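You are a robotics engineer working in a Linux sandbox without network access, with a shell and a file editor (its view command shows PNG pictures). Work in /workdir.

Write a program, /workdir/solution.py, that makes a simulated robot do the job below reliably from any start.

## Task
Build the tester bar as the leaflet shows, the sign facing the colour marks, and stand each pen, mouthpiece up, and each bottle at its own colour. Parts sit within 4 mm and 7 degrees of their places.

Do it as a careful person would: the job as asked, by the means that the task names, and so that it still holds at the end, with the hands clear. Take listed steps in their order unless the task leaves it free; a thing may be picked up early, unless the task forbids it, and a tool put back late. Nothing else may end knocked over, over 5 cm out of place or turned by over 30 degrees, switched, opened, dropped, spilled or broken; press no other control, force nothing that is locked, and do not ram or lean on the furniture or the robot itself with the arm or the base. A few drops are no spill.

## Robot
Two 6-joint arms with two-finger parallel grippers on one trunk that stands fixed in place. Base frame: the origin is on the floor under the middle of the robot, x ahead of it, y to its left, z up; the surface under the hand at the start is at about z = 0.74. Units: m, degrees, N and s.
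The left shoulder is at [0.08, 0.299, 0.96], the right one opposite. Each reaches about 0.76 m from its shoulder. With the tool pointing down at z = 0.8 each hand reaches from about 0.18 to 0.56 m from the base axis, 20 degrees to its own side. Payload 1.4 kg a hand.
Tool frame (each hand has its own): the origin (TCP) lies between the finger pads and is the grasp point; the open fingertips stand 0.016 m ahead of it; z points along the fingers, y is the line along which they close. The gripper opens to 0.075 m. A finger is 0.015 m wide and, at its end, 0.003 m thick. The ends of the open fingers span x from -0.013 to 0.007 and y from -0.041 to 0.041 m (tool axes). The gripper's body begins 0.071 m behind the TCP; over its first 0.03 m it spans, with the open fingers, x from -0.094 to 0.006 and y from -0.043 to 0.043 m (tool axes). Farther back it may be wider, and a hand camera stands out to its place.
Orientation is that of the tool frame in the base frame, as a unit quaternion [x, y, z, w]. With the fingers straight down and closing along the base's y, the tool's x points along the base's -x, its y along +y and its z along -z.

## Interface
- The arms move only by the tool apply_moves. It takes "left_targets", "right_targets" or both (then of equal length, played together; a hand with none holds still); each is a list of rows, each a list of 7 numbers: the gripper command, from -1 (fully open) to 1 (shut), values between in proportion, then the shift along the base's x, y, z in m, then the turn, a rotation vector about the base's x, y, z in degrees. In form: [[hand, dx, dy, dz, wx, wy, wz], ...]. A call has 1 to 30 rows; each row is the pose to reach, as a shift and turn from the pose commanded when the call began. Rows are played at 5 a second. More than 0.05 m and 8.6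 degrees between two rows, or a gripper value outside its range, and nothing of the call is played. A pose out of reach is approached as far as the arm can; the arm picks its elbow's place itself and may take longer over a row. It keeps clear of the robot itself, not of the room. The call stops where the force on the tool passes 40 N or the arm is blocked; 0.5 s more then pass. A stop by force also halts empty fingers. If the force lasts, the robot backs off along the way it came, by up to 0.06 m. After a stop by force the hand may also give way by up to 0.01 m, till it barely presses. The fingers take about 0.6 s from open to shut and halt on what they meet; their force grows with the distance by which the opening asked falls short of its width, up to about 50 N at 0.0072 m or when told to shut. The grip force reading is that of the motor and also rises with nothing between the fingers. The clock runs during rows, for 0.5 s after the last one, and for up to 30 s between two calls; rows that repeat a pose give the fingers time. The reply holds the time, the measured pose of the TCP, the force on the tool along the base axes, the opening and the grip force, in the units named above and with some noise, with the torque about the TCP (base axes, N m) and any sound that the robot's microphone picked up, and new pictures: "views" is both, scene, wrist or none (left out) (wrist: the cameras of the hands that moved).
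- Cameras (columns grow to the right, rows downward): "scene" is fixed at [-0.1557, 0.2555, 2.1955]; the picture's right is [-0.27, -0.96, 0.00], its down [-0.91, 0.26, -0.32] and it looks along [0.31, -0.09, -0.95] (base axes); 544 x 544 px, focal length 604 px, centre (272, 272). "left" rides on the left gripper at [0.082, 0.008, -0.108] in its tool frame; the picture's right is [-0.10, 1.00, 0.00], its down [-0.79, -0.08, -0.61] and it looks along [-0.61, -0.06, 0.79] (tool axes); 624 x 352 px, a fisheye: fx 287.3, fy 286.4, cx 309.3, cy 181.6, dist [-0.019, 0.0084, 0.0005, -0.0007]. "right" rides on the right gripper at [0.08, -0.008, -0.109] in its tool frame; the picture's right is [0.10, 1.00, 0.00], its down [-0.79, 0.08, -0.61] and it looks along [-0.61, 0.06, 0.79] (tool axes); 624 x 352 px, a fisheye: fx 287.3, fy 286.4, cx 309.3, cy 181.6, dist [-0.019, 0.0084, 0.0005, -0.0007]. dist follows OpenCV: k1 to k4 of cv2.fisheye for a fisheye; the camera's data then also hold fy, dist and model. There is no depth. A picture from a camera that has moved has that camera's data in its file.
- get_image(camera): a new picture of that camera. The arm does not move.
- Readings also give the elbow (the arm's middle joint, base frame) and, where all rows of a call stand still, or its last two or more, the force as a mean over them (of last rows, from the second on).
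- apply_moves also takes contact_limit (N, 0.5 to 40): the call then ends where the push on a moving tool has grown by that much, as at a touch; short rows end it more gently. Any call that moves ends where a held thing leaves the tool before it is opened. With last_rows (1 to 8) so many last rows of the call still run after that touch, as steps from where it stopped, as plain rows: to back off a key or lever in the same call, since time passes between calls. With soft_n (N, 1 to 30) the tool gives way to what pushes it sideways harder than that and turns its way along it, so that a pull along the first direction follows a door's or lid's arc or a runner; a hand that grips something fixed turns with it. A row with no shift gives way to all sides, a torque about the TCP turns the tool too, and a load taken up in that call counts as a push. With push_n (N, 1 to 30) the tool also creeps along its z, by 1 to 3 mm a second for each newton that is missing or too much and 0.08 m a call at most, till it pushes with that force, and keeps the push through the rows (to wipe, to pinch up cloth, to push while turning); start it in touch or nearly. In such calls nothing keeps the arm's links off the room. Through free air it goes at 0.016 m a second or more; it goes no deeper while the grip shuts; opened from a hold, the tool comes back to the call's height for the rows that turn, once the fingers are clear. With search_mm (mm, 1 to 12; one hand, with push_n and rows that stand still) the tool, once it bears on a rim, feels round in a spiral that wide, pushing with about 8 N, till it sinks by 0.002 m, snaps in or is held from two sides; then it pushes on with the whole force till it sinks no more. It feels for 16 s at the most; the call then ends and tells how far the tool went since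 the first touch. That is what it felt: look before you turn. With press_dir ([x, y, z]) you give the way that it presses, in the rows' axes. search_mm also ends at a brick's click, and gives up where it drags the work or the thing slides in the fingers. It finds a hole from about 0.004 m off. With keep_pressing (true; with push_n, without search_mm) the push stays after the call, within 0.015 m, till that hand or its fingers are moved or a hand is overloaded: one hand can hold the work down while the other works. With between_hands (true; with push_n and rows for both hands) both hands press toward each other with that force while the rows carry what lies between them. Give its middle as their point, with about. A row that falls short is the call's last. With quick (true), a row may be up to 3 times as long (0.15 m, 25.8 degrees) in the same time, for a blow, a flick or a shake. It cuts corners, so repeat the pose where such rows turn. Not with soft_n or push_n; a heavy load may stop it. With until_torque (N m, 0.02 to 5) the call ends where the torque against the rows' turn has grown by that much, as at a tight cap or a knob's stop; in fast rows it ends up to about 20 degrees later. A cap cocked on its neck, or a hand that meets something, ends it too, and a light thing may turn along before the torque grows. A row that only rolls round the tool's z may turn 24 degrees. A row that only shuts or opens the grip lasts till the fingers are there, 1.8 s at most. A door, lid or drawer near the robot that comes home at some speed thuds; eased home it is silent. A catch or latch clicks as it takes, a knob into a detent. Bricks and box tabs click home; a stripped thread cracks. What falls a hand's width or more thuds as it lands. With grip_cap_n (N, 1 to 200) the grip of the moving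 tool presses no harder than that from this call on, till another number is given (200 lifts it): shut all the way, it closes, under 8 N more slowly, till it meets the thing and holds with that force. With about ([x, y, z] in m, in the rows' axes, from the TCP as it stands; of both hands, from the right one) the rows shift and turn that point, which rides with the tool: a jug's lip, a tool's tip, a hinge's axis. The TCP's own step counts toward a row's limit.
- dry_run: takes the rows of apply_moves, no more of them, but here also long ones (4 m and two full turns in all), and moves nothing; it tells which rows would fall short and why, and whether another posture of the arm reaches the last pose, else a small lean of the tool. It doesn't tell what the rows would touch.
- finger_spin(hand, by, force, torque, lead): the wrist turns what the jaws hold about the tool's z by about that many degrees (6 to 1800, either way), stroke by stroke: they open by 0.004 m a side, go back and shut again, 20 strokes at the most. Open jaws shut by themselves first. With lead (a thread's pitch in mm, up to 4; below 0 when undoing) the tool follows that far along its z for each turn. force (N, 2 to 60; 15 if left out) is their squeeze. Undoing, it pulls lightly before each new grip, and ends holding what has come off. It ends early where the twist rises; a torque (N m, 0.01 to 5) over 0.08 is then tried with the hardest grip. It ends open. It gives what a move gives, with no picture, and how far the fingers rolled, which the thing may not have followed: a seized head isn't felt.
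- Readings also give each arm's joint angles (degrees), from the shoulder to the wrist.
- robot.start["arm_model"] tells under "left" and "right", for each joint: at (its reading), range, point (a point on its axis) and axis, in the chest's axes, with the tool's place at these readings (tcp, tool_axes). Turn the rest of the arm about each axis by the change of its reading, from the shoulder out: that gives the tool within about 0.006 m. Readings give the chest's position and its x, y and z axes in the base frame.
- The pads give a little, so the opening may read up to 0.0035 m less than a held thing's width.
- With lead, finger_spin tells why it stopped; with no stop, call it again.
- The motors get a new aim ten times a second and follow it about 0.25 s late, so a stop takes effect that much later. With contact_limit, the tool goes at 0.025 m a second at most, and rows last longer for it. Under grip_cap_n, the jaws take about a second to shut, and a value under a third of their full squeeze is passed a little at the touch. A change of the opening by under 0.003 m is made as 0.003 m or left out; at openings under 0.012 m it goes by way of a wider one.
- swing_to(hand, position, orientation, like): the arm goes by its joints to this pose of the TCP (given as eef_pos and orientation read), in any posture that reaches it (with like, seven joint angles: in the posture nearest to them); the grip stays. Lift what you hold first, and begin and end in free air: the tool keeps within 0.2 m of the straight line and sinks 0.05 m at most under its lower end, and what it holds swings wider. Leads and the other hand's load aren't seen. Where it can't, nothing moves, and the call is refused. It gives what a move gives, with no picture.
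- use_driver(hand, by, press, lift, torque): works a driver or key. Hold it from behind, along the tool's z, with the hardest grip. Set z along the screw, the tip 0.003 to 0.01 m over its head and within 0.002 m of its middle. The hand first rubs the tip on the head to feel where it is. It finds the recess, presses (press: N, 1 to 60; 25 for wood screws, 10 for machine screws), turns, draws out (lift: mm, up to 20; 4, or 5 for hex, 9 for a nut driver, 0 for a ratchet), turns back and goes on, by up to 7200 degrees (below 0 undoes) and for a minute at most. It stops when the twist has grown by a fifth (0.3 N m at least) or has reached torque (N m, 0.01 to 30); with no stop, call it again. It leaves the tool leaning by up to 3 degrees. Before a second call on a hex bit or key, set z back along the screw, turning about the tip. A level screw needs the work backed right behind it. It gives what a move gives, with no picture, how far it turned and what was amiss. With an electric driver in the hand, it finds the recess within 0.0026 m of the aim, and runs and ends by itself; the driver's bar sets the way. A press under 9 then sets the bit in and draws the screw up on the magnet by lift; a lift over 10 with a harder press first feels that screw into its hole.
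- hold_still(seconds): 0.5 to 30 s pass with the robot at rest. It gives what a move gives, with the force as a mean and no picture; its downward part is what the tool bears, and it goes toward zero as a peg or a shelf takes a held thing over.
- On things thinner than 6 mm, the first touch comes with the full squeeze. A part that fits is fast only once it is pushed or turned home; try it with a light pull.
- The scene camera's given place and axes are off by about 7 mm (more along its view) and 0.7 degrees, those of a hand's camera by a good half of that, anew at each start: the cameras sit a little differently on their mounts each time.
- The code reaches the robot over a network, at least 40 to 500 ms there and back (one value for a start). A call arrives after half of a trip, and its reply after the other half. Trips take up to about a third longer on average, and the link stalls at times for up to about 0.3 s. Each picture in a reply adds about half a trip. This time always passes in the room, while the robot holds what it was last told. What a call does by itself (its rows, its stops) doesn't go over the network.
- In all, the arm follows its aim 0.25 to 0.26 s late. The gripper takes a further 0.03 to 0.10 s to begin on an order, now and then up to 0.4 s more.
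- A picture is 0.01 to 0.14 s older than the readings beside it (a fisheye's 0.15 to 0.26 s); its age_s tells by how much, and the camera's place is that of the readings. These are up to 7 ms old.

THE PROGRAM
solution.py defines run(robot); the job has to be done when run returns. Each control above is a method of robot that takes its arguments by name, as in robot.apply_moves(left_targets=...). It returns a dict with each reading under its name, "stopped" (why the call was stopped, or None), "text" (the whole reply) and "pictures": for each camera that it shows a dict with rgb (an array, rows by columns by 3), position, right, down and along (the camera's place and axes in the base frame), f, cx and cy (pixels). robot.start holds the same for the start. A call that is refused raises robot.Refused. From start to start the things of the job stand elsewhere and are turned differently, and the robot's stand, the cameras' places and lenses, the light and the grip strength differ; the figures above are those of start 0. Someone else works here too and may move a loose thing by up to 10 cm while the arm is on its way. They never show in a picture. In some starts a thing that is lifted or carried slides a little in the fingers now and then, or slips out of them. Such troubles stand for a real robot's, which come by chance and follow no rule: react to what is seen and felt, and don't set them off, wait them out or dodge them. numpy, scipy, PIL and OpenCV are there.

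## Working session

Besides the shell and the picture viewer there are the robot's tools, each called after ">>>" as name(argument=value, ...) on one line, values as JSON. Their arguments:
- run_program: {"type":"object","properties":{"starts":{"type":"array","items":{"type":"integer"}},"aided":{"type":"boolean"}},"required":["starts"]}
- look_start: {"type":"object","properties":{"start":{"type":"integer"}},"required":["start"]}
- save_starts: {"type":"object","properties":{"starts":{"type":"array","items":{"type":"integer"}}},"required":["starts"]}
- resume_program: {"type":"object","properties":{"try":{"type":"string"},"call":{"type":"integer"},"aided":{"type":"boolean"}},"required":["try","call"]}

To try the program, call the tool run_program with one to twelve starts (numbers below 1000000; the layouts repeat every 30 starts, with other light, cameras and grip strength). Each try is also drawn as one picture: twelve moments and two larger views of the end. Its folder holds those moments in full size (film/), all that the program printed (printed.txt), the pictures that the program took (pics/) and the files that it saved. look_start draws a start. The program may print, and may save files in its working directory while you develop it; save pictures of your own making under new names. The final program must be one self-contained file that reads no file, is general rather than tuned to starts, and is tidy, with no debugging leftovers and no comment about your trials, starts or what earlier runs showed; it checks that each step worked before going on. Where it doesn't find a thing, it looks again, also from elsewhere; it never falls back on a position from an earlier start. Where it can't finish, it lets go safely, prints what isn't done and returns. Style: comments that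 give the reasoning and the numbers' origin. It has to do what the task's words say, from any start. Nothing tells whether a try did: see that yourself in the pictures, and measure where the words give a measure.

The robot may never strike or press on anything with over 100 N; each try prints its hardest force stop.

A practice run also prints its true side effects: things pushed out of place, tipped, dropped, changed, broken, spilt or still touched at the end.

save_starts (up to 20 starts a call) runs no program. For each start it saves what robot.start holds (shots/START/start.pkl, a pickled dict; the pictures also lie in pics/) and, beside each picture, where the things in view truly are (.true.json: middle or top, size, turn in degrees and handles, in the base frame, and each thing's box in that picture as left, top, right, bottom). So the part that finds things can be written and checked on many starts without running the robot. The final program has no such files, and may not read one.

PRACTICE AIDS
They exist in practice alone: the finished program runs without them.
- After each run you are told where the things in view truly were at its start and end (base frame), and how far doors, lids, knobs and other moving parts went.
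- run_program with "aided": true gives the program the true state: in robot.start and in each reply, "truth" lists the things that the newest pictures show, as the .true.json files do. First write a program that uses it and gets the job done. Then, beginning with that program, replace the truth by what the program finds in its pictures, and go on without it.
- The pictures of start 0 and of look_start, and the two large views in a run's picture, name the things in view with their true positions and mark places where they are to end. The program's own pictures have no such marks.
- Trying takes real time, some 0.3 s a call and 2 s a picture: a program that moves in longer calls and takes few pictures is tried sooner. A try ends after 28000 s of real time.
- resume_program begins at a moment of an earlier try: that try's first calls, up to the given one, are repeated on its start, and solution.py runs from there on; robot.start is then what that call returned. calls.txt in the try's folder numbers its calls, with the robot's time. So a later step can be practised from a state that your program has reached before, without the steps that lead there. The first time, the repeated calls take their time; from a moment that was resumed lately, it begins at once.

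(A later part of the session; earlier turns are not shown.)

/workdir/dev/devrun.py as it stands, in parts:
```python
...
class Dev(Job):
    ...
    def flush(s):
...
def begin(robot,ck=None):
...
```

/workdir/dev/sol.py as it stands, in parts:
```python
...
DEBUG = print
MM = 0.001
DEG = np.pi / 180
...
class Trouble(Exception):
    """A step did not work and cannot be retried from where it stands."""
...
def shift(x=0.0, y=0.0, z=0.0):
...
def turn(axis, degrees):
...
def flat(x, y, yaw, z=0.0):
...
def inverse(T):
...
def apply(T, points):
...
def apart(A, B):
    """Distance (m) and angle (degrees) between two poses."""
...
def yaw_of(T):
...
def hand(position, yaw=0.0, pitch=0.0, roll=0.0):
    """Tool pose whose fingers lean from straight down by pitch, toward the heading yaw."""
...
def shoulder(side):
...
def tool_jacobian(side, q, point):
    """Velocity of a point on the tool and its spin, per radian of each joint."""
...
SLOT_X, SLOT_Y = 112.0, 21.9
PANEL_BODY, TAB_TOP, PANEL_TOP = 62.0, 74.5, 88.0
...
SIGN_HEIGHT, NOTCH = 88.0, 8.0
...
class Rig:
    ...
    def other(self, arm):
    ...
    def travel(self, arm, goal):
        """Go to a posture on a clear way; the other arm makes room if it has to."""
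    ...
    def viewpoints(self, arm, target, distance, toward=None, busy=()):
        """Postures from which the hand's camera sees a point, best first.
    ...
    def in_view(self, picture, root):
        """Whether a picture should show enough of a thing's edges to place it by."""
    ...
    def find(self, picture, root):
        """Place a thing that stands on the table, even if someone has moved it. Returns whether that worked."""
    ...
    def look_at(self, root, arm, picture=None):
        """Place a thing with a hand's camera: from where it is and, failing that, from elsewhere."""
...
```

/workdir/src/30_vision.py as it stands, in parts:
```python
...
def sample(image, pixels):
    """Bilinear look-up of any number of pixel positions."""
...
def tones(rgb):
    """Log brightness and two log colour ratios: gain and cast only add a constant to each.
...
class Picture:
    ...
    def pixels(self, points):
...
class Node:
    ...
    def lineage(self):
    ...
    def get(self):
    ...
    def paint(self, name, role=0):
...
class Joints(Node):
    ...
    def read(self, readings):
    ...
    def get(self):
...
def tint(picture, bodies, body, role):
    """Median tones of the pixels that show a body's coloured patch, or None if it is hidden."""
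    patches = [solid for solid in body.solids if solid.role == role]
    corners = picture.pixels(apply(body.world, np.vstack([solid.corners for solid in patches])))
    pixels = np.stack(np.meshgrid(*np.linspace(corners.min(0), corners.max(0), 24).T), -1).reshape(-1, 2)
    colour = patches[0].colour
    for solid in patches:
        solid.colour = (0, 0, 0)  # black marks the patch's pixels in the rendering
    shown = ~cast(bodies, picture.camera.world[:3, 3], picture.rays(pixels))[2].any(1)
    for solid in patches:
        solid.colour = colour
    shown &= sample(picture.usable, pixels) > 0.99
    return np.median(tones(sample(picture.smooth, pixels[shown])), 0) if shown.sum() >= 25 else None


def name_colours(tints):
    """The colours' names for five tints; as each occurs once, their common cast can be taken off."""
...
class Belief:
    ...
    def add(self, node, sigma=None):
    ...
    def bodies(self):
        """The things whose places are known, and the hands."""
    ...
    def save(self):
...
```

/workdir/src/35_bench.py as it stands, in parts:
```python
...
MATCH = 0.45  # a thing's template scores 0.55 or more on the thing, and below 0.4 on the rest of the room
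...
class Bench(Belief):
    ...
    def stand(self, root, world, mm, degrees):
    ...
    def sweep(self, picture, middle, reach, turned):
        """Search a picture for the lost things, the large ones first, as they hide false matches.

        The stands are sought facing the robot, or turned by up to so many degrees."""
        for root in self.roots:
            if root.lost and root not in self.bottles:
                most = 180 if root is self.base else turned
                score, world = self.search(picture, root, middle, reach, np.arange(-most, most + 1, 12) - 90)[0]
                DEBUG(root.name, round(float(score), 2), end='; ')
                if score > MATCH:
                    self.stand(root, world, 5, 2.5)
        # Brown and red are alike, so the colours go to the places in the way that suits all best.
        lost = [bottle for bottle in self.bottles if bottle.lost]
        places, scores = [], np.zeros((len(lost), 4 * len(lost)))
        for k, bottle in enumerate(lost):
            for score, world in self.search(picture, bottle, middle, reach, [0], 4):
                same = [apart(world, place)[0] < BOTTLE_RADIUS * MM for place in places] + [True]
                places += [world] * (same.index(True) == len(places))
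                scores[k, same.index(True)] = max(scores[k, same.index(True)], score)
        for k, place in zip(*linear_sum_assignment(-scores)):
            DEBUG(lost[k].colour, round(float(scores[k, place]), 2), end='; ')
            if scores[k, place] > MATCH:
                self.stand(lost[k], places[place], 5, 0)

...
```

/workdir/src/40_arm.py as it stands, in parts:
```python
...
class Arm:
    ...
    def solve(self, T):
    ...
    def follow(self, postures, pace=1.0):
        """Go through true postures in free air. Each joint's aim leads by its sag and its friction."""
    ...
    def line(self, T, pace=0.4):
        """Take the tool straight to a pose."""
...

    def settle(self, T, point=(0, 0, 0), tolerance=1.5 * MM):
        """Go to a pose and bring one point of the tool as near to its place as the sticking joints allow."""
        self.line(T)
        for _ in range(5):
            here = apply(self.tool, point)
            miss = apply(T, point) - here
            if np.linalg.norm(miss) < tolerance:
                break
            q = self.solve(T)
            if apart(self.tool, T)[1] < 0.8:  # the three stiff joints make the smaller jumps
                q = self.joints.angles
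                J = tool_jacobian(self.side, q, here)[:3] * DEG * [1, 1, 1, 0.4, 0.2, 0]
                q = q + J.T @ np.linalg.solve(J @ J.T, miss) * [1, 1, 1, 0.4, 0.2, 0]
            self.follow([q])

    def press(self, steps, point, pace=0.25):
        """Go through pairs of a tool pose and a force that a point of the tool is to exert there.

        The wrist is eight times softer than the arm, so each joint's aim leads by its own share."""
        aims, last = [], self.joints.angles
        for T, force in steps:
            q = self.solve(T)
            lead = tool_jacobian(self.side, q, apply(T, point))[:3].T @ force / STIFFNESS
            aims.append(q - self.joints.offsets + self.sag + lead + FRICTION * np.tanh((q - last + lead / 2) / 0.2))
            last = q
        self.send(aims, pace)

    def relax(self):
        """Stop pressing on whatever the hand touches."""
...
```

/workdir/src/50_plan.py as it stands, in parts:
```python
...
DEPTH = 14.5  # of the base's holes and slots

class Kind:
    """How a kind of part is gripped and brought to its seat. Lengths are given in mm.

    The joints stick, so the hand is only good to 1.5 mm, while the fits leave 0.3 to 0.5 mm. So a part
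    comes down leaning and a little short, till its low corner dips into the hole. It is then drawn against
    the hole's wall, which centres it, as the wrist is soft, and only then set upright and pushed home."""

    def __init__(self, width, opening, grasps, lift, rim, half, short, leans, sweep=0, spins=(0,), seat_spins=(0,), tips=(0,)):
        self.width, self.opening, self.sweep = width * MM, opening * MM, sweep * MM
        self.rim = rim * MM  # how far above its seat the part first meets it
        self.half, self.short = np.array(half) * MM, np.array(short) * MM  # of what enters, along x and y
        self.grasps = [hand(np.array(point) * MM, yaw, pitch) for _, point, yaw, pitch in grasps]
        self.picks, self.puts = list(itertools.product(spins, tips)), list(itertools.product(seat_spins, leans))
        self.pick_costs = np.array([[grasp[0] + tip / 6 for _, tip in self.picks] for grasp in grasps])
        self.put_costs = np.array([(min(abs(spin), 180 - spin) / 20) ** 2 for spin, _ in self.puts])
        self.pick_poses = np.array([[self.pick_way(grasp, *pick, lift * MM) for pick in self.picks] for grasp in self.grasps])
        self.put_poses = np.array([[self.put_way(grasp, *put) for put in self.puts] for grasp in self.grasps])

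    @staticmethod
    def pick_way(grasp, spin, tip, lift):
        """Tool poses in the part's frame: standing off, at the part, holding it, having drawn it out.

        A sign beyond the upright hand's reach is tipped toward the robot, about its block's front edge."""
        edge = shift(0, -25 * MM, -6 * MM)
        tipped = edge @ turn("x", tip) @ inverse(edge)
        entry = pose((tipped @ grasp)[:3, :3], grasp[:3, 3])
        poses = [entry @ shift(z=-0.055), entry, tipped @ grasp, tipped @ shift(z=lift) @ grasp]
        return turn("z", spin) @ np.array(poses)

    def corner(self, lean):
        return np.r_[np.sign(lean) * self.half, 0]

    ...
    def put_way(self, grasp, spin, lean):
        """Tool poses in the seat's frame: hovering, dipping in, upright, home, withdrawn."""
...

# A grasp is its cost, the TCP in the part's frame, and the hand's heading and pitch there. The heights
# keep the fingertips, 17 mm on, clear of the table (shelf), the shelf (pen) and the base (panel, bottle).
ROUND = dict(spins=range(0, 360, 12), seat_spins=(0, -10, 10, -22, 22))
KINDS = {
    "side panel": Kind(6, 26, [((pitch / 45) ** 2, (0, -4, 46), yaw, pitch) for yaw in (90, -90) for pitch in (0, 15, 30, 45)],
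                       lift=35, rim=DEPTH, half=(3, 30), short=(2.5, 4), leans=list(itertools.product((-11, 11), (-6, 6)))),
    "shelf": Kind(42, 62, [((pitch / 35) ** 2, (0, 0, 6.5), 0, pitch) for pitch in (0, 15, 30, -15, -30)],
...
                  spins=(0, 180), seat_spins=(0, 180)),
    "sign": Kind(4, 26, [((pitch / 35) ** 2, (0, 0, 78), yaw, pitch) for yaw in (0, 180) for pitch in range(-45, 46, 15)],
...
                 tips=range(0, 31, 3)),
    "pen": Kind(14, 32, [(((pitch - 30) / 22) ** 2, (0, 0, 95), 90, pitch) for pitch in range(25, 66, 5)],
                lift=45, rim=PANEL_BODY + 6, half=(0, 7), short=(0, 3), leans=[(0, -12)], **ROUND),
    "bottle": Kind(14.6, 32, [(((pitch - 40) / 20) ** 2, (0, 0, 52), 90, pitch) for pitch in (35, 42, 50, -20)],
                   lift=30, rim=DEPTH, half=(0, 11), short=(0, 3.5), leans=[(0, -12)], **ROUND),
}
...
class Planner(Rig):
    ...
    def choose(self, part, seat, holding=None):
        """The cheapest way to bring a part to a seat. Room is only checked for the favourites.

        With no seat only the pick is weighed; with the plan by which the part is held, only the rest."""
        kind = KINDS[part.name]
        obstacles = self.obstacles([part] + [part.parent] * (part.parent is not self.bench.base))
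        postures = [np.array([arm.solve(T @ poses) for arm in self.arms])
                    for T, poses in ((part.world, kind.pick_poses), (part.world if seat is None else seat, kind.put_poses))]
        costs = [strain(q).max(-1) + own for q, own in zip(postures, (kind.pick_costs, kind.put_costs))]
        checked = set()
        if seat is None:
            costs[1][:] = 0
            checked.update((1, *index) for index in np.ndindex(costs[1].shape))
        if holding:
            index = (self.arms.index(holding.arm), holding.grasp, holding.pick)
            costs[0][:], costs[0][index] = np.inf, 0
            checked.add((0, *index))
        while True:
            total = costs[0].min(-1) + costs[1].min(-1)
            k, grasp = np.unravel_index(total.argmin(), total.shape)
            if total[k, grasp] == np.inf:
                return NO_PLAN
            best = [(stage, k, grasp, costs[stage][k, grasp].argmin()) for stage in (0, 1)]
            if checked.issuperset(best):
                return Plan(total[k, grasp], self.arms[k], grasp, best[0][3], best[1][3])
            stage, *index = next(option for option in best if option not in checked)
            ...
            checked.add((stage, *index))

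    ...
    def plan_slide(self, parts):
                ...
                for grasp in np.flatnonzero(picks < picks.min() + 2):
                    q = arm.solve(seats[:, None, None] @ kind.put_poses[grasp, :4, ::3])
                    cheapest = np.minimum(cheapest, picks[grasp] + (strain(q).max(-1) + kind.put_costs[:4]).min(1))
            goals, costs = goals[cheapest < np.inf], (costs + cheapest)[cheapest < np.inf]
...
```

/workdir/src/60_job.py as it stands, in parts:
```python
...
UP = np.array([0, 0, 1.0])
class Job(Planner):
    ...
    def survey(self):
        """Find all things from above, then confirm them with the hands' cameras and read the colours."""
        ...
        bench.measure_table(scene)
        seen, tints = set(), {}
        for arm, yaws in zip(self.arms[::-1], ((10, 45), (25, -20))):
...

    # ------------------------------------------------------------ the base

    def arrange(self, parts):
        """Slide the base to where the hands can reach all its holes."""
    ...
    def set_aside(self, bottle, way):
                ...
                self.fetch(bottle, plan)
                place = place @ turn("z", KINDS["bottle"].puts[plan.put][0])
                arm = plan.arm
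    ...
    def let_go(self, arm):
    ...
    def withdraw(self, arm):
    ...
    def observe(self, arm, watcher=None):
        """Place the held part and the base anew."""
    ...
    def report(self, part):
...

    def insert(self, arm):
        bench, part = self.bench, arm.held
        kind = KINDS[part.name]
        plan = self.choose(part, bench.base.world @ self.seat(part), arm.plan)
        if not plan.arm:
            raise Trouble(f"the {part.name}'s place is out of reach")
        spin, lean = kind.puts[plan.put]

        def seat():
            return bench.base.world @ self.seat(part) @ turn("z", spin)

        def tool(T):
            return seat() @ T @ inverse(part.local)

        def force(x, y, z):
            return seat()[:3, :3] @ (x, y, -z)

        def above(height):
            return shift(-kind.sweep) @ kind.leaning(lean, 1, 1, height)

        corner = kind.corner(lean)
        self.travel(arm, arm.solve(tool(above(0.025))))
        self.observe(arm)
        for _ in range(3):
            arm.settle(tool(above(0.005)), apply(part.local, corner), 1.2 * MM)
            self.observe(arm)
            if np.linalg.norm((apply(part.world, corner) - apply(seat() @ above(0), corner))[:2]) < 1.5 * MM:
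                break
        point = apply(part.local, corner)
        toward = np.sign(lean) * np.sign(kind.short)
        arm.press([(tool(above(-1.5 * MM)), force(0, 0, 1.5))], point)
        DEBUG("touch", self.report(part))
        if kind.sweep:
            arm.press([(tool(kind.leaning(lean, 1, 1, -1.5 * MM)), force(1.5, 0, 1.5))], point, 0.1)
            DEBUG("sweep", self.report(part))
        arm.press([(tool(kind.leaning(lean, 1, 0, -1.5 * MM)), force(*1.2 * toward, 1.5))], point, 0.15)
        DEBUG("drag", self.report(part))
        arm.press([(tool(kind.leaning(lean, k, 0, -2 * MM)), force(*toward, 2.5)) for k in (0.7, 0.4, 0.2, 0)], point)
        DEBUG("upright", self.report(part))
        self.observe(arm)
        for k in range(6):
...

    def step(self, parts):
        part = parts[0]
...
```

```bash
cd /workdir && mkdir -p old && cp src/50_plan.py old/50_plan_lean.py && cp src/60_job.py old/60_job_lean.py && python3 - <<'E'
p='src/50_plan.py'; s=open(p).read()
a=s.index('class Kind:'); b=s.index('    @staticmethod\n    def pick_way')
s=s[:a]+'''class Kind:
    """How a kind of part is gripped and brought to its seat. Lengths are given in mm.

    Gates are the heights over the seat at which the part has to enter something; ends are its
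    points that do so; side is the heading, in the seat's frame, along which it is best watched."""

    def __init__(self, width, opening, grasps, lift, gates, ends=((0, 0, 0),), side=90, spins=(0,), seat_spins=(0,), tips=(0,)):
        self.width, self.opening, self.side = width * MM, opening * MM, side
        self.gates, self.ends = np.array(gates) * MM, np.array(ends) * MM
        self.grasps = [hand(np.array(point) * MM, yaw, pitch) for _, point, yaw, pitch in grasps]
        self.picks, self.puts = list(itertools.product(spins, tips)), seat_spins
        self.pick_costs = np.array([[grasp[0] + tip / 6 for _, tip in self.picks] for grasp in grasps])
        self.put_costs = np.array([(min(abs(spin), 180 - spin) / 20) ** 2 for spin in self.puts])
        self.pick_poses = np.array([[self.pick_way(grasp, *pick, lift * MM) for pick in self.picks] for grasp in self.grasps])
        self.put_poses = np.array([[self.put_way(grasp, spin) for spin in self.puts] for grasp in self.grasps])

'''+s[b:]
a=s.index('    def corner(self'); b=s.index('# A grasp is its cost')
s=s[:a]+'''    def put_way(self, grasp, spin):
        """Tool poses in the seat's frame: hovering, at the first gate, home, withdrawn."""
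        poses = [shift(z=self.gates[0] + 0.025) @ grasp, shift(z=self.gates[0]) @ grasp, grasp, grasp @ shift(z=-0.05)]
        return turn("z", spin) @ np.array(poses)


'''+s[b:]
s=s.replace("lift=35, rim=DEPTH, half=(3, 30), short=(2.5, 4), leans=list(itertools.product((-11, 11), (-6, 6)))),","lift=35, gates=[DEPTH], ends=[(0, -30, 0), (0, 30, 0)], side=180),")
s=s.replace("lift=30, rim=TAB_TOP - PANEL_BODY, half=(0, 8.5), short=(0, -2.5), leans=[(0, -9)], sweep=4,\n                  spins","lift=30, gates=[TAB_TOP - PANEL_BODY], ends=LONG, spins")
s=s.replace("lift=30, rim=PANEL_TOP - PANEL_BODY + NOTCH, half=(0, 2), short=(0, 1.5), leans=[(0, -12), (0, 12)], sweep=4,\n                 tips","lift=30, gates=[PANEL_TOP - PANEL_BODY + NOTCH, PANEL_TOP - PANEL_BODY, NOTCH], ends=LONG, tips")
s=s.replace("lift=45, rim=PANEL_BODY + 6, half=(0, 7), short=(0, 3), leans=[(0, -12)], **ROUND","lift=45, gates=[PANEL_BODY + 6, DEPTH], **ROUND")
s=s.replace("lift=30, rim=DEPTH, half=(0, 11), short=(0, 3.5), leans=[(0, -12)], **ROUND","lift=30, gates=[DEPTH], **ROUND")
s=s.replace("KINDS = {","LONG = [(-SLOT_X, 0, 0), (SLOT_X, 0, 0)]\nKINDS = {")
s=s.replace("kind.put_poses[grasp, :4, ::3]","kind.put_poses[grasp, :, ::2]").replace("kind.put_costs[:4]","kind.put_costs")
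open(p,'w').write(s)

p='src/40_arm.py'; s=open(p).read()
a=s.index('    def settle('); b=s.index('    def press(')
s=s[:a]+'''    def creep(self, points, goals):
        """Bring points of the tool a short way to their goals by the stiff joints, which make the smaller jumps."""
        q, here = self.joints.angles, apply(self.tool, points)
        weights = np.array([1, 1, 1, 0, 0, 1 if np.ptp(points, axis=0).max() > 0.03 else 0])
        J = np.vstack([tool_jacobian(self.side, q, point)[:3] for point in here]) * DEG * weights
        self.follow([q + np.linalg.solve(J.T @ J + (0.2 * MM) ** 2 * np.eye(6), J.T @ (goals - here).ravel())], 0.25)

    def settle(self, T, points=np.zeros((1, 3)), tolerance=1.5 * MM):
        """Go to a pose and bring points of the tool as near to their places as the sticking joints allow."""
        for _ in range(6):
            distance, angle = apart(self.tool, T)
            if distance > 8 * MM or angle > 1:
                self.line(T)
            elif np.linalg.norm((apply(T, points) - apply(self.tool, points)) * (1, 1, 0.6), axis=1).max() > tolerance:
                self.creep(points, apply(T, points))
            else:
                break

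'''+s[b:]
open(p,'w').write(s)

p='src/30_vision.py'; s=open(p).read()
s=s.replace('''    """Median tones of the pixels that show a body's coloured patch, or None if it is hidden."""''','''    """How many pixels show a body's coloured patches, and their median tones."""''')
s=s.replace('''    return np.median(tones(sample(picture.smooth, pixels[shown])), 0) if shown.sum() >= 25 else None
''','''    area = shown.mean() * np.ptp(corners, axis=0).prod()
    return area, np.median(tones(sample(picture.smooth, pixels[shown])), 0) if shown.any() else None
''')
open(p,'w').write(s)

p='src/60_job.py'; s=open(p).read()
a=s.index("        seen, tints = set(), {}"); b=s.index("    # ------------------------------------------------------------ the base")
s=s[:a]+'''        seen, tints = {bench.leaflet}, {}
        for round_ in range(3):
            for arm, yaw in zip(np.repeat(self.arms[::-1], 2), np.array([10, 45, 25, -20]) + 15 * round_):
                self.travel(arm, arm.solve(hand(apply(flat(*shoulder(arm.side)[:2], yaw), (0.26, 0, 1.04)), yaw, 10)))
                picture = self.picture(arm)
                if round_:
                    bench.sweep(picture, apply(flat(*shoulder(arm.side)[:2], yaw), (0.4, 0, 0))[:2], (0.24, 0.24), 48)
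                for root in bench.roots:
                    if not root.lost and self.in_view(picture, root):
                        if self.find(picture, root):
                            seen.add(root)
                        root.lost = bool(round_) and root not in seen
                if arm.side == "right":
                    self.note_tints(picture, seen, tints)
                DEBUG("unseen", [root.name for root in bench.roots if root not in seen])
                if round_ and seen.issuperset(bench.roots):
                    break
            for root in set(bench.roots) - seen:
                root.lost = True
            if seen.issuperset(bench.roots):
                break
        else:
            raise Trouble("not found: " + ", ".join(root.name for root in bench.roots if root.lost))
        for group in (bench.pens, bench.bottles):
            for part in group:
                if tints.get(part, [0])[0] < 40:
                    self.note_tints(self.look_at(part if part in bench.roots else part.parent, self.arms[1]), seen, tints)
            for part, name in zip(group, name_colours(np.array([tints[part][1] for part in group]))):
                part.paint(name)
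            DEBUG([(part.colour, round(tints[part][0])) for part in group])

    def note_tints(self, picture, seen, tints):
        """Keep the tint of each pen and bottle from the picture that shows the most of it."""
        for part in self.bench.pens + self.bench.bottles:
            if seen.intersection(part.lineage()):
                new = tint(picture, self.bench.bodies(), part, 0)
                tints[part] = max(tints.get(part, new), new, key=lambda entry: entry[0])

'''+s[b:]
s=s.replace('KINDS["bottle"].puts[plan.put][0]','KINDS["bottle"].puts[plan.put]')
a=s.index("    def insert(self"); b=s.index("    def step(self")
s=s[:a]+'''    def insert(self, arm):
        bench, part = self.bench, arm.held
        kind = KINDS[part.name]
        plan = self.choose(part, bench.base.world @ self.seat(part), arm.plan)
        if not plan.arm:
            raise Trouble(f"the {part.name}'s place is out of reach")

        def seat():
            return bench.base.world @ self.seat(part) @ turn("z", kind.puts[plan.put])

        def tool(height):
            return seat() @ shift(z=height) @ inverse(part.local)

        def ends():
            return apply(inverse(seat()) @ part.world, kind.ends) - kind.ends

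        def hold(height, force):
            """The pose at a height, over where the part now is, and a force in the seat's axes."""
            return shift(z=height - ends()[:, 2].mean()) @ arm.tool, seat()[:3, :3] @ force

        self.travel(arm, arm.solve(tool(kind.gates[0] + 0.025)))
        watcher = self.other(arm)
        busy = arm.solve(seat() @ kind.put_poses[plan.grasp, 0])
        view = next(self.viewpoints(watcher, apply(seat(), (0, 0, kind.gates[0] + 0.01)), 0.22,
                                    yaw_of(bench.base.world) + kind.side, busy), None)
        if view is not None:
            self.travel(watcher, view)
        else:
            watcher = None
        self.observe(arm, watcher)
        for gate in kind.gates:
            for attempt in range(8):
                points = apply(part.local, kind.ends)
                for look in range(3):
                    arm.settle(tool(gate + 3.5 * MM), points, 0.9 * MM)
                    self.observe(arm, None if look else watcher)
                    if np.linalg.norm(ends()[:, :2], axis=1).max() < 1.1 * MM:
                        break
                arm.creep(points, apply(seat(), kind.ends + UP * (gate - 4 * MM)))
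                DEBUG("touch", round(gate / MM), (ends() / MM).round(1).tolist())
                if ends()[:, 2].max() > gate - 3 * MM:
                    arm.press([hold(gate - 3 * MM, -2 * UP)], points.mean(0))
                    DEBUG("press", (ends() / MM).round(1).tolist())
                if ends()[:, 2].max() > gate - 3 * MM:
                    arm.press([hold(gate - 3 * MM, (r * np.cos(a), r * np.sin(a), -2.5))
                               for a, r in zip(np.arange(14), [1.5] * 13 + [0])], points.mean(0), 1)
                    DEBUG("wiggle", (ends() / MM).round(1).tolist())
                if ends()[:, 2].max() < gate - 3 * MM:
                    break
                self.observe(arm, watcher)
                arm.relax()
                arm.line(shift(z=4 * MM) @ arm.tool)
            else:
                raise Trouble("no way in")
        for k in range(4):
            arm.press([(tool(-MM), -2.5 * UP)], points.mean(0))
            DEBUG("push", (ends() / MM).round(1).tolist())
            if ends()[:, 2].max() < 1.5 * MM:
                break
        self.observe(arm, watcher)
        self.let_go(arm)
        self.withdraw(arm)
        for eye in filter(None, (watcher, arm)):
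            self.find(self.picture(eye), bench.base)
            DEBUG("placed", self.shares[part], self.report(part))

'''+s[b:]
open(p,'w').write(s)
p='src/35_bench.py'; s=open(p).read()
s=s.replace("                if score > MATCH:\n                    self.stand(root","                if score > MATCH or root is self.leaflet:\n                    self.stand(root")
open(p,'w').write(s)
E
python3 build.py
cat > solution.py <<'E'
import sys; sys.path.insert(0,'/workdir/dev')
from devrun import *
def run(robot):
    J=begin(robot)
    try:
        J.survey(); J.save('survey')
        for k in range(3):
            try:
                if J.arranged is None: J.arrange(J.parts)
            except Trouble as e: print('TROUBLE',e)
        J.save('arranged')
        for k in range(14):
            J.step(J.parts[k:]); J.save('part %d'%k)
    except Exception: traceback.print_exc(file=sys.stdout)
    J.flush()
E
cat > show.sh <<'E'
#!/bin/sh
sed 's/array//g; s/[()]//g; s/  */ /g; s/\[ /[/g; s/ ,/,/g' $1/out.txt | tr '\n' '~' | sed 's/ \[pic \([0-9]*\) \([a-z]\)[a-z]* t=[0-9]*\]~/#\1\2 /g; s/observe [a-z]* //g; s/True //g' | tr '~' '\n'
E
chmod +x show.sh
```

```text
(no output)
```

>>> run_program(starts=[0], aided=true)

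```text
start 0: the program ran to its end; ended at 803 s after 443 calls; force stops 0; side effects: none; picture: runs/014_start0/film.png
truly, at the start (base frame, m): tester bar base middle [0.404, 0.26, 0.751], turned 83.0 degrees; side panel middle [0.409, 0.627, 0.79], turned -111.0 degrees; side panel middle [0.388, 0.571, 0.79], turned -111.0 degrees; pen shelf middle [0.272, 0.552, 0.757], turned -106.0 degrees; sign middle [0.515, 0.489, 0.79], turned -82.0 degrees; brown tester pen middle [0.501, -0.111, 0.81], turned 83.0 degrees; tobacco tester bottle middle [0.356, -0.126, 0.771], turned -65.0 degrees; green tester pen middle [0.518, 0.023, 0.81], turned 83.0 degrees; menthol tester bottle middle [0.282, 0.06, 0.771], turned -105.0 degrees; yellow tester pen middle [0.495, -0.156, 0.81], turned 83.0 degrees; vanilla tester bottle middle [0.473, 0.094, 0.771], turned -2.0 degrees; red tester pen middle [0.512, -0.022, 0.81], turned 83.0 degrees; cherry tester bottle middle [0.246, -0.088, 0.771], turned -165.0 degrees; blue tester pen middle [0.506, -0.066, 0.81], turned 83.0 degrees; blueberry tester bottle middle [0.4, -0.011, 0.771], turned 156.0 degrees; shelf rest middle [0.272, 0.552, 0.747], turned -106.0 degrees
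truly, at the end (base frame, m): tester bar base middle [0.392, 0.322, 0.751], turned -80.0 degrees; side panel middle [0.393, 0.436, 0.791], turned -80.0 degrees; side panel middle [0.433, 0.215, 0.791], turned -80.0 degrees; pen shelf middle [0.402, 0.323, 0.812], turned 100.0 degrees; sign middle [0.435, 0.33, 0.845], turned -80.0 degrees; brown tester pen middle [0.388, 0.402, 0.819], turned 126.0 degrees; tobacco tester bottle middle [0.356, -0.126, 0.771], turned -65.0 degrees; green tester pen middle [0.395, 0.363, 0.819], turned 149.0 degrees; menthol tester bottle middle [0.282, 0.06, 0.771], turned -105.0 degrees; yellow tester pen middle [0.402, 0.323, 0.819], turned 135.0 degrees; vanilla tester bottle middle [0.473, 0.094, 0.771], turned -2.0 degrees; red tester pen middle [0.409, 0.284, 0.819], turned 149.0 degrees; cherry tester bottle middle [0.246, -0.088, 0.771], turned -165.0 degrees; blue tester pen middle [0.416, 0.245, 0.819], turned 146.0 degrees; blueberry tester bottle middle [0.4, -0.011, 0.771], turned 156.0 degrees; pen block middle [0.503, -0.065, 0.754], turned -97.0 degrees
```

```bash
cd /workdir && ./show.sh runs/014*
```

```text
#3s leaflet 0.68; base 0.92; panel block 0.87; shelf rest 0.49; sign block 0.81; pen block 0.86; brown 0.49; green 0.66; yellow 0.83; red 0.75; blue 0.73;#5r unseen ['bottle']
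#7r unseen ['bottle']
#9l unseen ['bottle']
#11l unseen ['bottle']
#13r brown 0.84; unseen []
['green', 209, 'red', 219, 'blue', 237, 'brown', 249, 'yellow', 258]
['brown', 257, 'green', 253, 'yellow', 200, 'red', 266, 'blue', 248]
== CK 13 survey cpu 63
slide 23 [0.413 0.309] -84 0
#16l #20l base width 0.019 0.036000000000000004
#33l == CK 33 arranged cpu 77
plan side panel None 0.2720477506306799 left 1, 0, 0
#36l #40l width 0.005
#45l in hand 0.7741935483870968
#48l 0.78 0.98 [1.4, -0.9, 39.7], [-0., 1.4], 0.1
#49r 0.71 0.93 [1.2, -0.9, 41.9], [0., -0.7], 0.4
#53l 0.76 0.96 [0.5, 0.3, 17.6], [0.1, 0.1], 0.1
#54r 0.97 0.93 [0.5, -0., 16.5], [0.1, 0. ], 0.1
touch 14 [[0.4, 0.6, 12.9], [0.6, 0.6, 12.3]]
press [[-0.3, -1.3, 8.8], [-0.2, -1.3, 7.8]]
push [[-0.1, -0.6, 0.1], [-0.0, -0.6, -0.4]]
#58l 0.8 0.93 [0.1, 0.3, 0.5], [0.1, 0.6], -0.4
#59r 0.88 0.93 [-0.2, 0.1, 0.6], [0.1, 0.7], -0.3
#63r placed 0.7666666666666667 [-0.6, 0.2, 1. ], [-0.6, -0.3], -0.4
#64l placed 0.8461538461538461 [0.2, 0.1, 0.8], [-0.1, -0.4], -0.3
== CK 64 part 0 cpu 83
plan side panel None 0.08646006386039042 left 0, 0, 0
#67l #69l width 0.005
#74l in hand 0.6666666666666666
#78l 0.69 0.95 [-3.2, 1.5, 39.6], [-0., -0.5], -0.1
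#79r 0.87 0.95 [-3.1, 0.4, 41.6], [-0.1, 0.2], -0.1
#84l 0.64 0.97 [-0.6, 1.3, 17. ], [0.2, -0.4], -0.0
#85r 0.9 0.92 [-0.2, 1.2, 15.7], [0.1, -0.2], 0.0
#89l 0.67 0.97 [-0.7, -0.7, 16.9], [0.2, -0. ], -0.1
touch 14 [[0.3, -0.5, 11.6], [0.2, -0.6, 10.9]]
press [[0.1, -1.2, 9.3], [0.0, -1.2, 8.5]]
push [[-1.1, -0.7, 0.4], [-1.1, -0.7, 0.1]]
#93l 0.64 0.97 [0.2, -1., 0.4], [0.2, 0.1], -0.2
#94r 0.91 0.9 [-0.1, -0.7, 0.7], [0.2, -0. ], -0.1
#98r placed 0.7843137254901961 [-0.1, -0.5, 1.3], [-0.6, -0.1], -0.5
#99l placed 0.8409090909090909 [0.4, -0.7, 1.3], [-0.3, -0.2], -0.1
== CK 99 part 1 cpu 92
plan shelf None 0.16129507443765695 left 0, 1, 0
#102l #104l width 0.0414
#108l in hand 0.795
#111l 0.77 0.79 [1.9, -0.6, 38.9], [-0., -0.1], -0.0
#116l 0.81 0.75 [1.6, 0., 16.5], [-0.1, -0.3], -0.2
#121l 0.82 0.77 [0.7, 0.8, 16.2], [-0., -0.3], -0.1
touch 12 [[0.5, 1.5, 9.9], [0.5, 1.7, 8.7]]
press [[1.9, 0.1, 6.7], [1.9, -0.4, 6.7]]
push [[0.6, -1.1, -0.0], [0.6, -1.2, 0.8]]
#125l 0.83 0.84 [0.6, -1.2, 1. ], [-0.1, 0.6], -0.0
#129l placed 0.9905660377358491 [0.5, -1.1, 1.5], [0.1, -0.2], -0.1
== CK 129 part 2 cpu 100
plan sign None 0.41949152542855883 left 3, 0, 0
#132l #134l width 0.0035
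#139l in hand 0.9568965517241379
#142l 0.68 0.8 [1.1, 6.4, 56.5], [-0.2, -0.5], 0.1
#143r 0.72 0.87 [2., 6.3, 57.5], [-0., -0.2], -0.2
#148l 0.68 0.79 [-0.3, 0.3, 37. ], [0.3, -0.2], 0.2
#149r 0.68 0.86 [-0.8, 0.4, 36.8], [0.4, -0.1], 0.2
touch 34 [[-0.9, -0.6, 31.9], [-0.9, -0.2, 29.6]]
press [[-0.6, -1.3, 28.1], [-0.7, -0.7, 26.2]]
#156l 0.67 0.79 [1.3, -0.1, 30.6], [-0.4, -0.3], 0.0
#157r 0.66 0.83 [0.7, 0., 29.7], [-0.2, -0.3], 0.1
touch 26 [[-0.0, -0.8, 21.7], [-0.0, -0.4, 21.2]]
#163l 0.98 0.78 [0.5, 0., 11.1], [-0.2, -0. ], -0.3
#164r 0.65 0.85 [0.2, 0.1, 11.4], [-0.2, 0. ], -0.2
touch 8 [[-0.0, -0.7, 5.3], [-0.0, -0.2, 5.9]]
press [[1.2, -0.9, 0.5], [1.2, -1.1, 1.6]]
push [[0.3, -0.3, 0.6], [0.3, -0.8, 0.6]]
#168l 0.97 0.74 [-0.1, -0.1, 0.6], [0., -0.2], -0.2
#169r 0.59 0.86 [0.1, -0.2, 0.9], [0.1, -0.2], -0.1
#173r placed 0.6470588235294118 [-0.3, -0.3, 1.2], [-0.2, -0.6], -0.2
#174l placed 0.8735632183908046 [-0.8, -0.2, 1. ], [-0.1, -0.5], -0.1
== CK 174 part 3 cpu 118
plan pen green 0.6815665101806245 left 2, 26, 0
#178l #181l width 0.0126
#189l in hand 0.8814814814814815
#193l 0.84 0.95 [2., -6.8, 88.5], [-0.4, 1.2], -0.0
#194r 0.77 0.83 [1.9, -6.7, 88.9], [-0.4, 1. ], -0.1
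#197l 0.87 0.95 [-0.2, -0.9, 70.2], [0.1, 0.4], -0.0
#198r 0.92 0.84 [-0.3, -0.9, 70.6], [0.1, 0.4], 0.0
touch 68 [[1.3, 0.6, 63.9]]
#205l 0.76 0.9 [1.3, -1.3, 18.5], [0.1, -0.5], -0.5
#206r 0.78 0.84 [1., -1.2, 18.6], [0., -0.6], -0.4
#210l 0.74 0.9 [1.3, -0.3, 17.7], [-0.1, -0.3], -0.3
#214l 0.79 0.9 [0.1, 0., 18.7], [-0.1, -0.2], -0.0
touch 14 [[0.6, -0.8, 9.6]]
push [[0.6, 4.1, 8.8]]
push [[0.9, 4.4, 8.8]]
push [[0.5, 4.7, 8.8]]
push [[0.6, 4.8, 8.9]]
#220l 0.75 0.77 [0.7, 2.9, 9.4], [-0.1, -0.9], 0.4
#221r 1.0 0.75 [0.2, -1.3, 9.9], [-0.1, 2.1], 0.1
#225r placed 0.9487179487179487 [0.4, 0., 10.3], [-0.4, 0. ], 0.1
#226l placed 0.7608695652173914 [0.1, 0.7, 9.9], [0., -0.6], 0.3
== CK 226 part 4 cpu 136
plan pen red 0.682437138072778 left 2, 26, 0
#230l #235l width 0.0126
#244l in hand 0.9022556390977443
#248l 0.82 0.89 [1.7, -4.1, 89.7], [-0.4, 1.1], -0.6
#249r 0.98 0.83 [1.5, -4., 89.7], [-0.4, 0.9], -0.6
#252l 0.82 0.9 [-0.4, 0., 72.3], [-0.2, -0. ], -0.0
#253r 0.93 0.83 [-0.4, 0.1, 72.4], [-0.2, -0.1], 0.0
touch 68 [[1.2, 6.0, 69.4]]
press [[1.4, 6.4, 68.9]]
wiggle [[4.0, 13.0, 69.3]]
#257l 0.74 0.87 [4.3, 12.6, 69.7], [-0.5, -1.1], -0.0
#258r 0.96 0.79 [4.1, 12.9, 69.7], [-0.5, -1.3], -0.0
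#262l 0.86 0.88 [0.3, -2., 71.9], [-0.2, 0.4], 0.0
#263r 0.89 0.8 [0.2, -1.4, 71.9], [-0.2, 0.2], 0.0
#268l 0.88 0.89 [-0., -0.2, 71.8], [0.1, 0.7], 0.2
touch 68 [[-1.5, -2.4, 62.1]]
#271l 0.76 0.85 [-0.7, -0.2, 17.4], [0.3, 0.2], 0.2
#272r 0.94 0.8 [-0.9, -0.5, 17.7], [0.3, 0.1], 0.1
touch 14 [[-0.1, -0.8, 9.3]]
push [[-0.6, 2.4, 8.4]]
push [[-0.5, 2.8, 8.4]]
push [[-0.4, 2.9, 8.3]]
push [[0.0, 3.1, 8.5]]
#278l 0.76 0.81 [0.2, 3.1, 9.3], [0., -0.6], 0.1
#279r 0.88 0.79 [-0., -0., 9.7], [0., 1.3], 0.0
#283r placed 0.8679245283018868 [-0.1, 0.2, 9.7], [0.3, -0.2], -0.1
#284l placed 0.7419354838709677 [-0., 0.5, 9.3], [0.2, -0.3], -0.0
== CK 284 part 5 cpu 159
plan pen blue 2.1921468778328954 left 4, 27, 2
#288l #294l width 0.0126
#300l in hand 0.8581081081081081
#303l 0.82 0.83 [2.8, -6.1, 87.2], [-0.2, 0.9], 9.5
#304r 0.93 0.79 [2.7, -5.8, 87.2], [-0.2, 0.8], 9.6
#311l 0.81 0.82 [-1.6, -0.9, 69. ], [0.4, 0.6], 9.8
#312r 0.91 0.76 [-1.7, -0.7, 69.1], [0.4, 0.5], 9.8
#317l 0.79 0.84 [-0.5, -0.3, 71. ], [0.2, 0.2], 9.7
touch 68 [[-0.4, 0.4, 64.4]]
#323l 0.79 0.86 [0.2, -0., 18.4], [-0.3, 0. ], 10.2
#324r 0.78 0.73 [-0., 0.1, 18.4], [-0.3, -0.1], 10.1
touch 14 [[-0.1, -0.6, 10.5]]
push [[0.2, 4.7, 8.2]]
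push [[-0.1, 4.9, 8.2]]
push [[-0.0, 4.9, 8.3]]
push [[-0.0, 4.9, 8.3]]
#330l 0.8 0.84 [-0., 4.8, 9.4], [0.4, -1. ], 9.9
#331r 0.82 0.73 [0.7, 0., 9.3], [-0.1, 1.9], 9.9
#335r placed 1.0 [0.9, -0.2, 9.9], [-0.4, 0.1], 9.9
#336l placed 0.7333333333333333 [0.1, 0.5, 9.4], [0., -0.1], 10.1
== CK 336 part 6 cpu 176
plan pen brown 2.0048107151595853 left 4, 27, 1
#340l #347l width 0.0127
#352l in hand 0.910958904109589
#355l 0.86 0.85 [2.8, -3.3, 90.1], [-0.3, 0.7], -9.9
#362l 0.81 0.83 [1.5, -1.3, 72.6], [-0., -0.4], -9.9
#368l 0.81 0.83 [0.2, 1.2, 72.8], [-0.1, -0.5], -10.0
#371l 0.81 0.84 [-0.1, 0.5, 72. ], [-0.1, -0.5], -9.9
touch 68 [[2.3, -0.7, 64.2]]
#378l 0.75 0.84 [-0.8, 0.3, 17.3], [0.5, 0. ], -10.1
touch 14 [[-0.3, -0.2, 10.6]]
push [[-2.2, 6.7, 8.8]]
push [[-1.5, 7.5, 8.8]]
push [[-1.5, 7.6, 8.9]]
push [[-1.5, 7.6, 8.9]]
#384l 0.76 0.8 [-0.2, 0.7, 9.7], [0.5, 2.8], -10.1
#388l placed 0.514018691588785 [-0.1, 2., 12.2], [1., 3.2], -10.1
== CK 388 part 7 cpu 192
plan pen yellow 2.3460672735068595 left 5, 27, 0
#391l #395l width 0.0126
#403l in hand 0.82
#407l 0.85 0.82 [1.3, -3.5, 90. ], [-0.3, 0.3], -0.5
#408r 0.87 0.82 [1.1, -3.6, 90.1], [-0.4, -0. ], -0.5
#410l 0.77 0.78 [-0.1, -0.2, 71.1], [-0.2, 0.1], 0.1
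#411r 0.93 0.81 [-0.1, -0.5, 71.2], [-0.1, -0.1], 0.1
touch 68 [[0.0, -2.2, 62.1]]
#414l 0.67 0.85 [0.5, -0.7, 17.5], [-0., 0.3], 0.3
#415r 0.84 0.82 [0.2, -0.8, 17.7], [-0., 0.1], 0.3
touch 14 [[0.2, -1.0, 9.8]]
push [[-1.3, 8.0, 9.0]]
push [[-0.6, 8.6, 8.9]]
push [[-0.6, 8.6, 8.9]]
push [[-0.6, 8.6, 8.9]]
#421l 0.67 0.61 [0.3, -5.2, 9.6], [0.1, 5.8], 0.1
#422r 0.84 0.58 [-2., -4.3, 9.3], [0.2, 6.3], -0.9
#426r placed 0.26666666666666666 [-1.7, -2.9, 10.1], [0.2, 6.1], -0.9
#427l placed 0.5180722891566265 [0., -3.5, 9.4], [0.5, 4.6], -1.0
== CK 427 part 8 cpu 218
plan bottle brown 1.9055348859262577 left 1, 18, 0
#431l #435l width 0.0196
Traceback most recent call last:
 File "solution.py", line 13, in run
 J.stepJ.parts[k:]; J.save'part %d'%k
 





^^^^^^^^^^^^^
 File "/workdir/dev/sol.py", line 1747, in step
 self.fetchpart, plan
 









^^^^^^^^^^^^
 File "/workdir/dev/sol.py", line 1640, in fetch
 raise Troublef"the fingers missed the {part.name}"
sol.Trouble: the fingers missed the bottle
```

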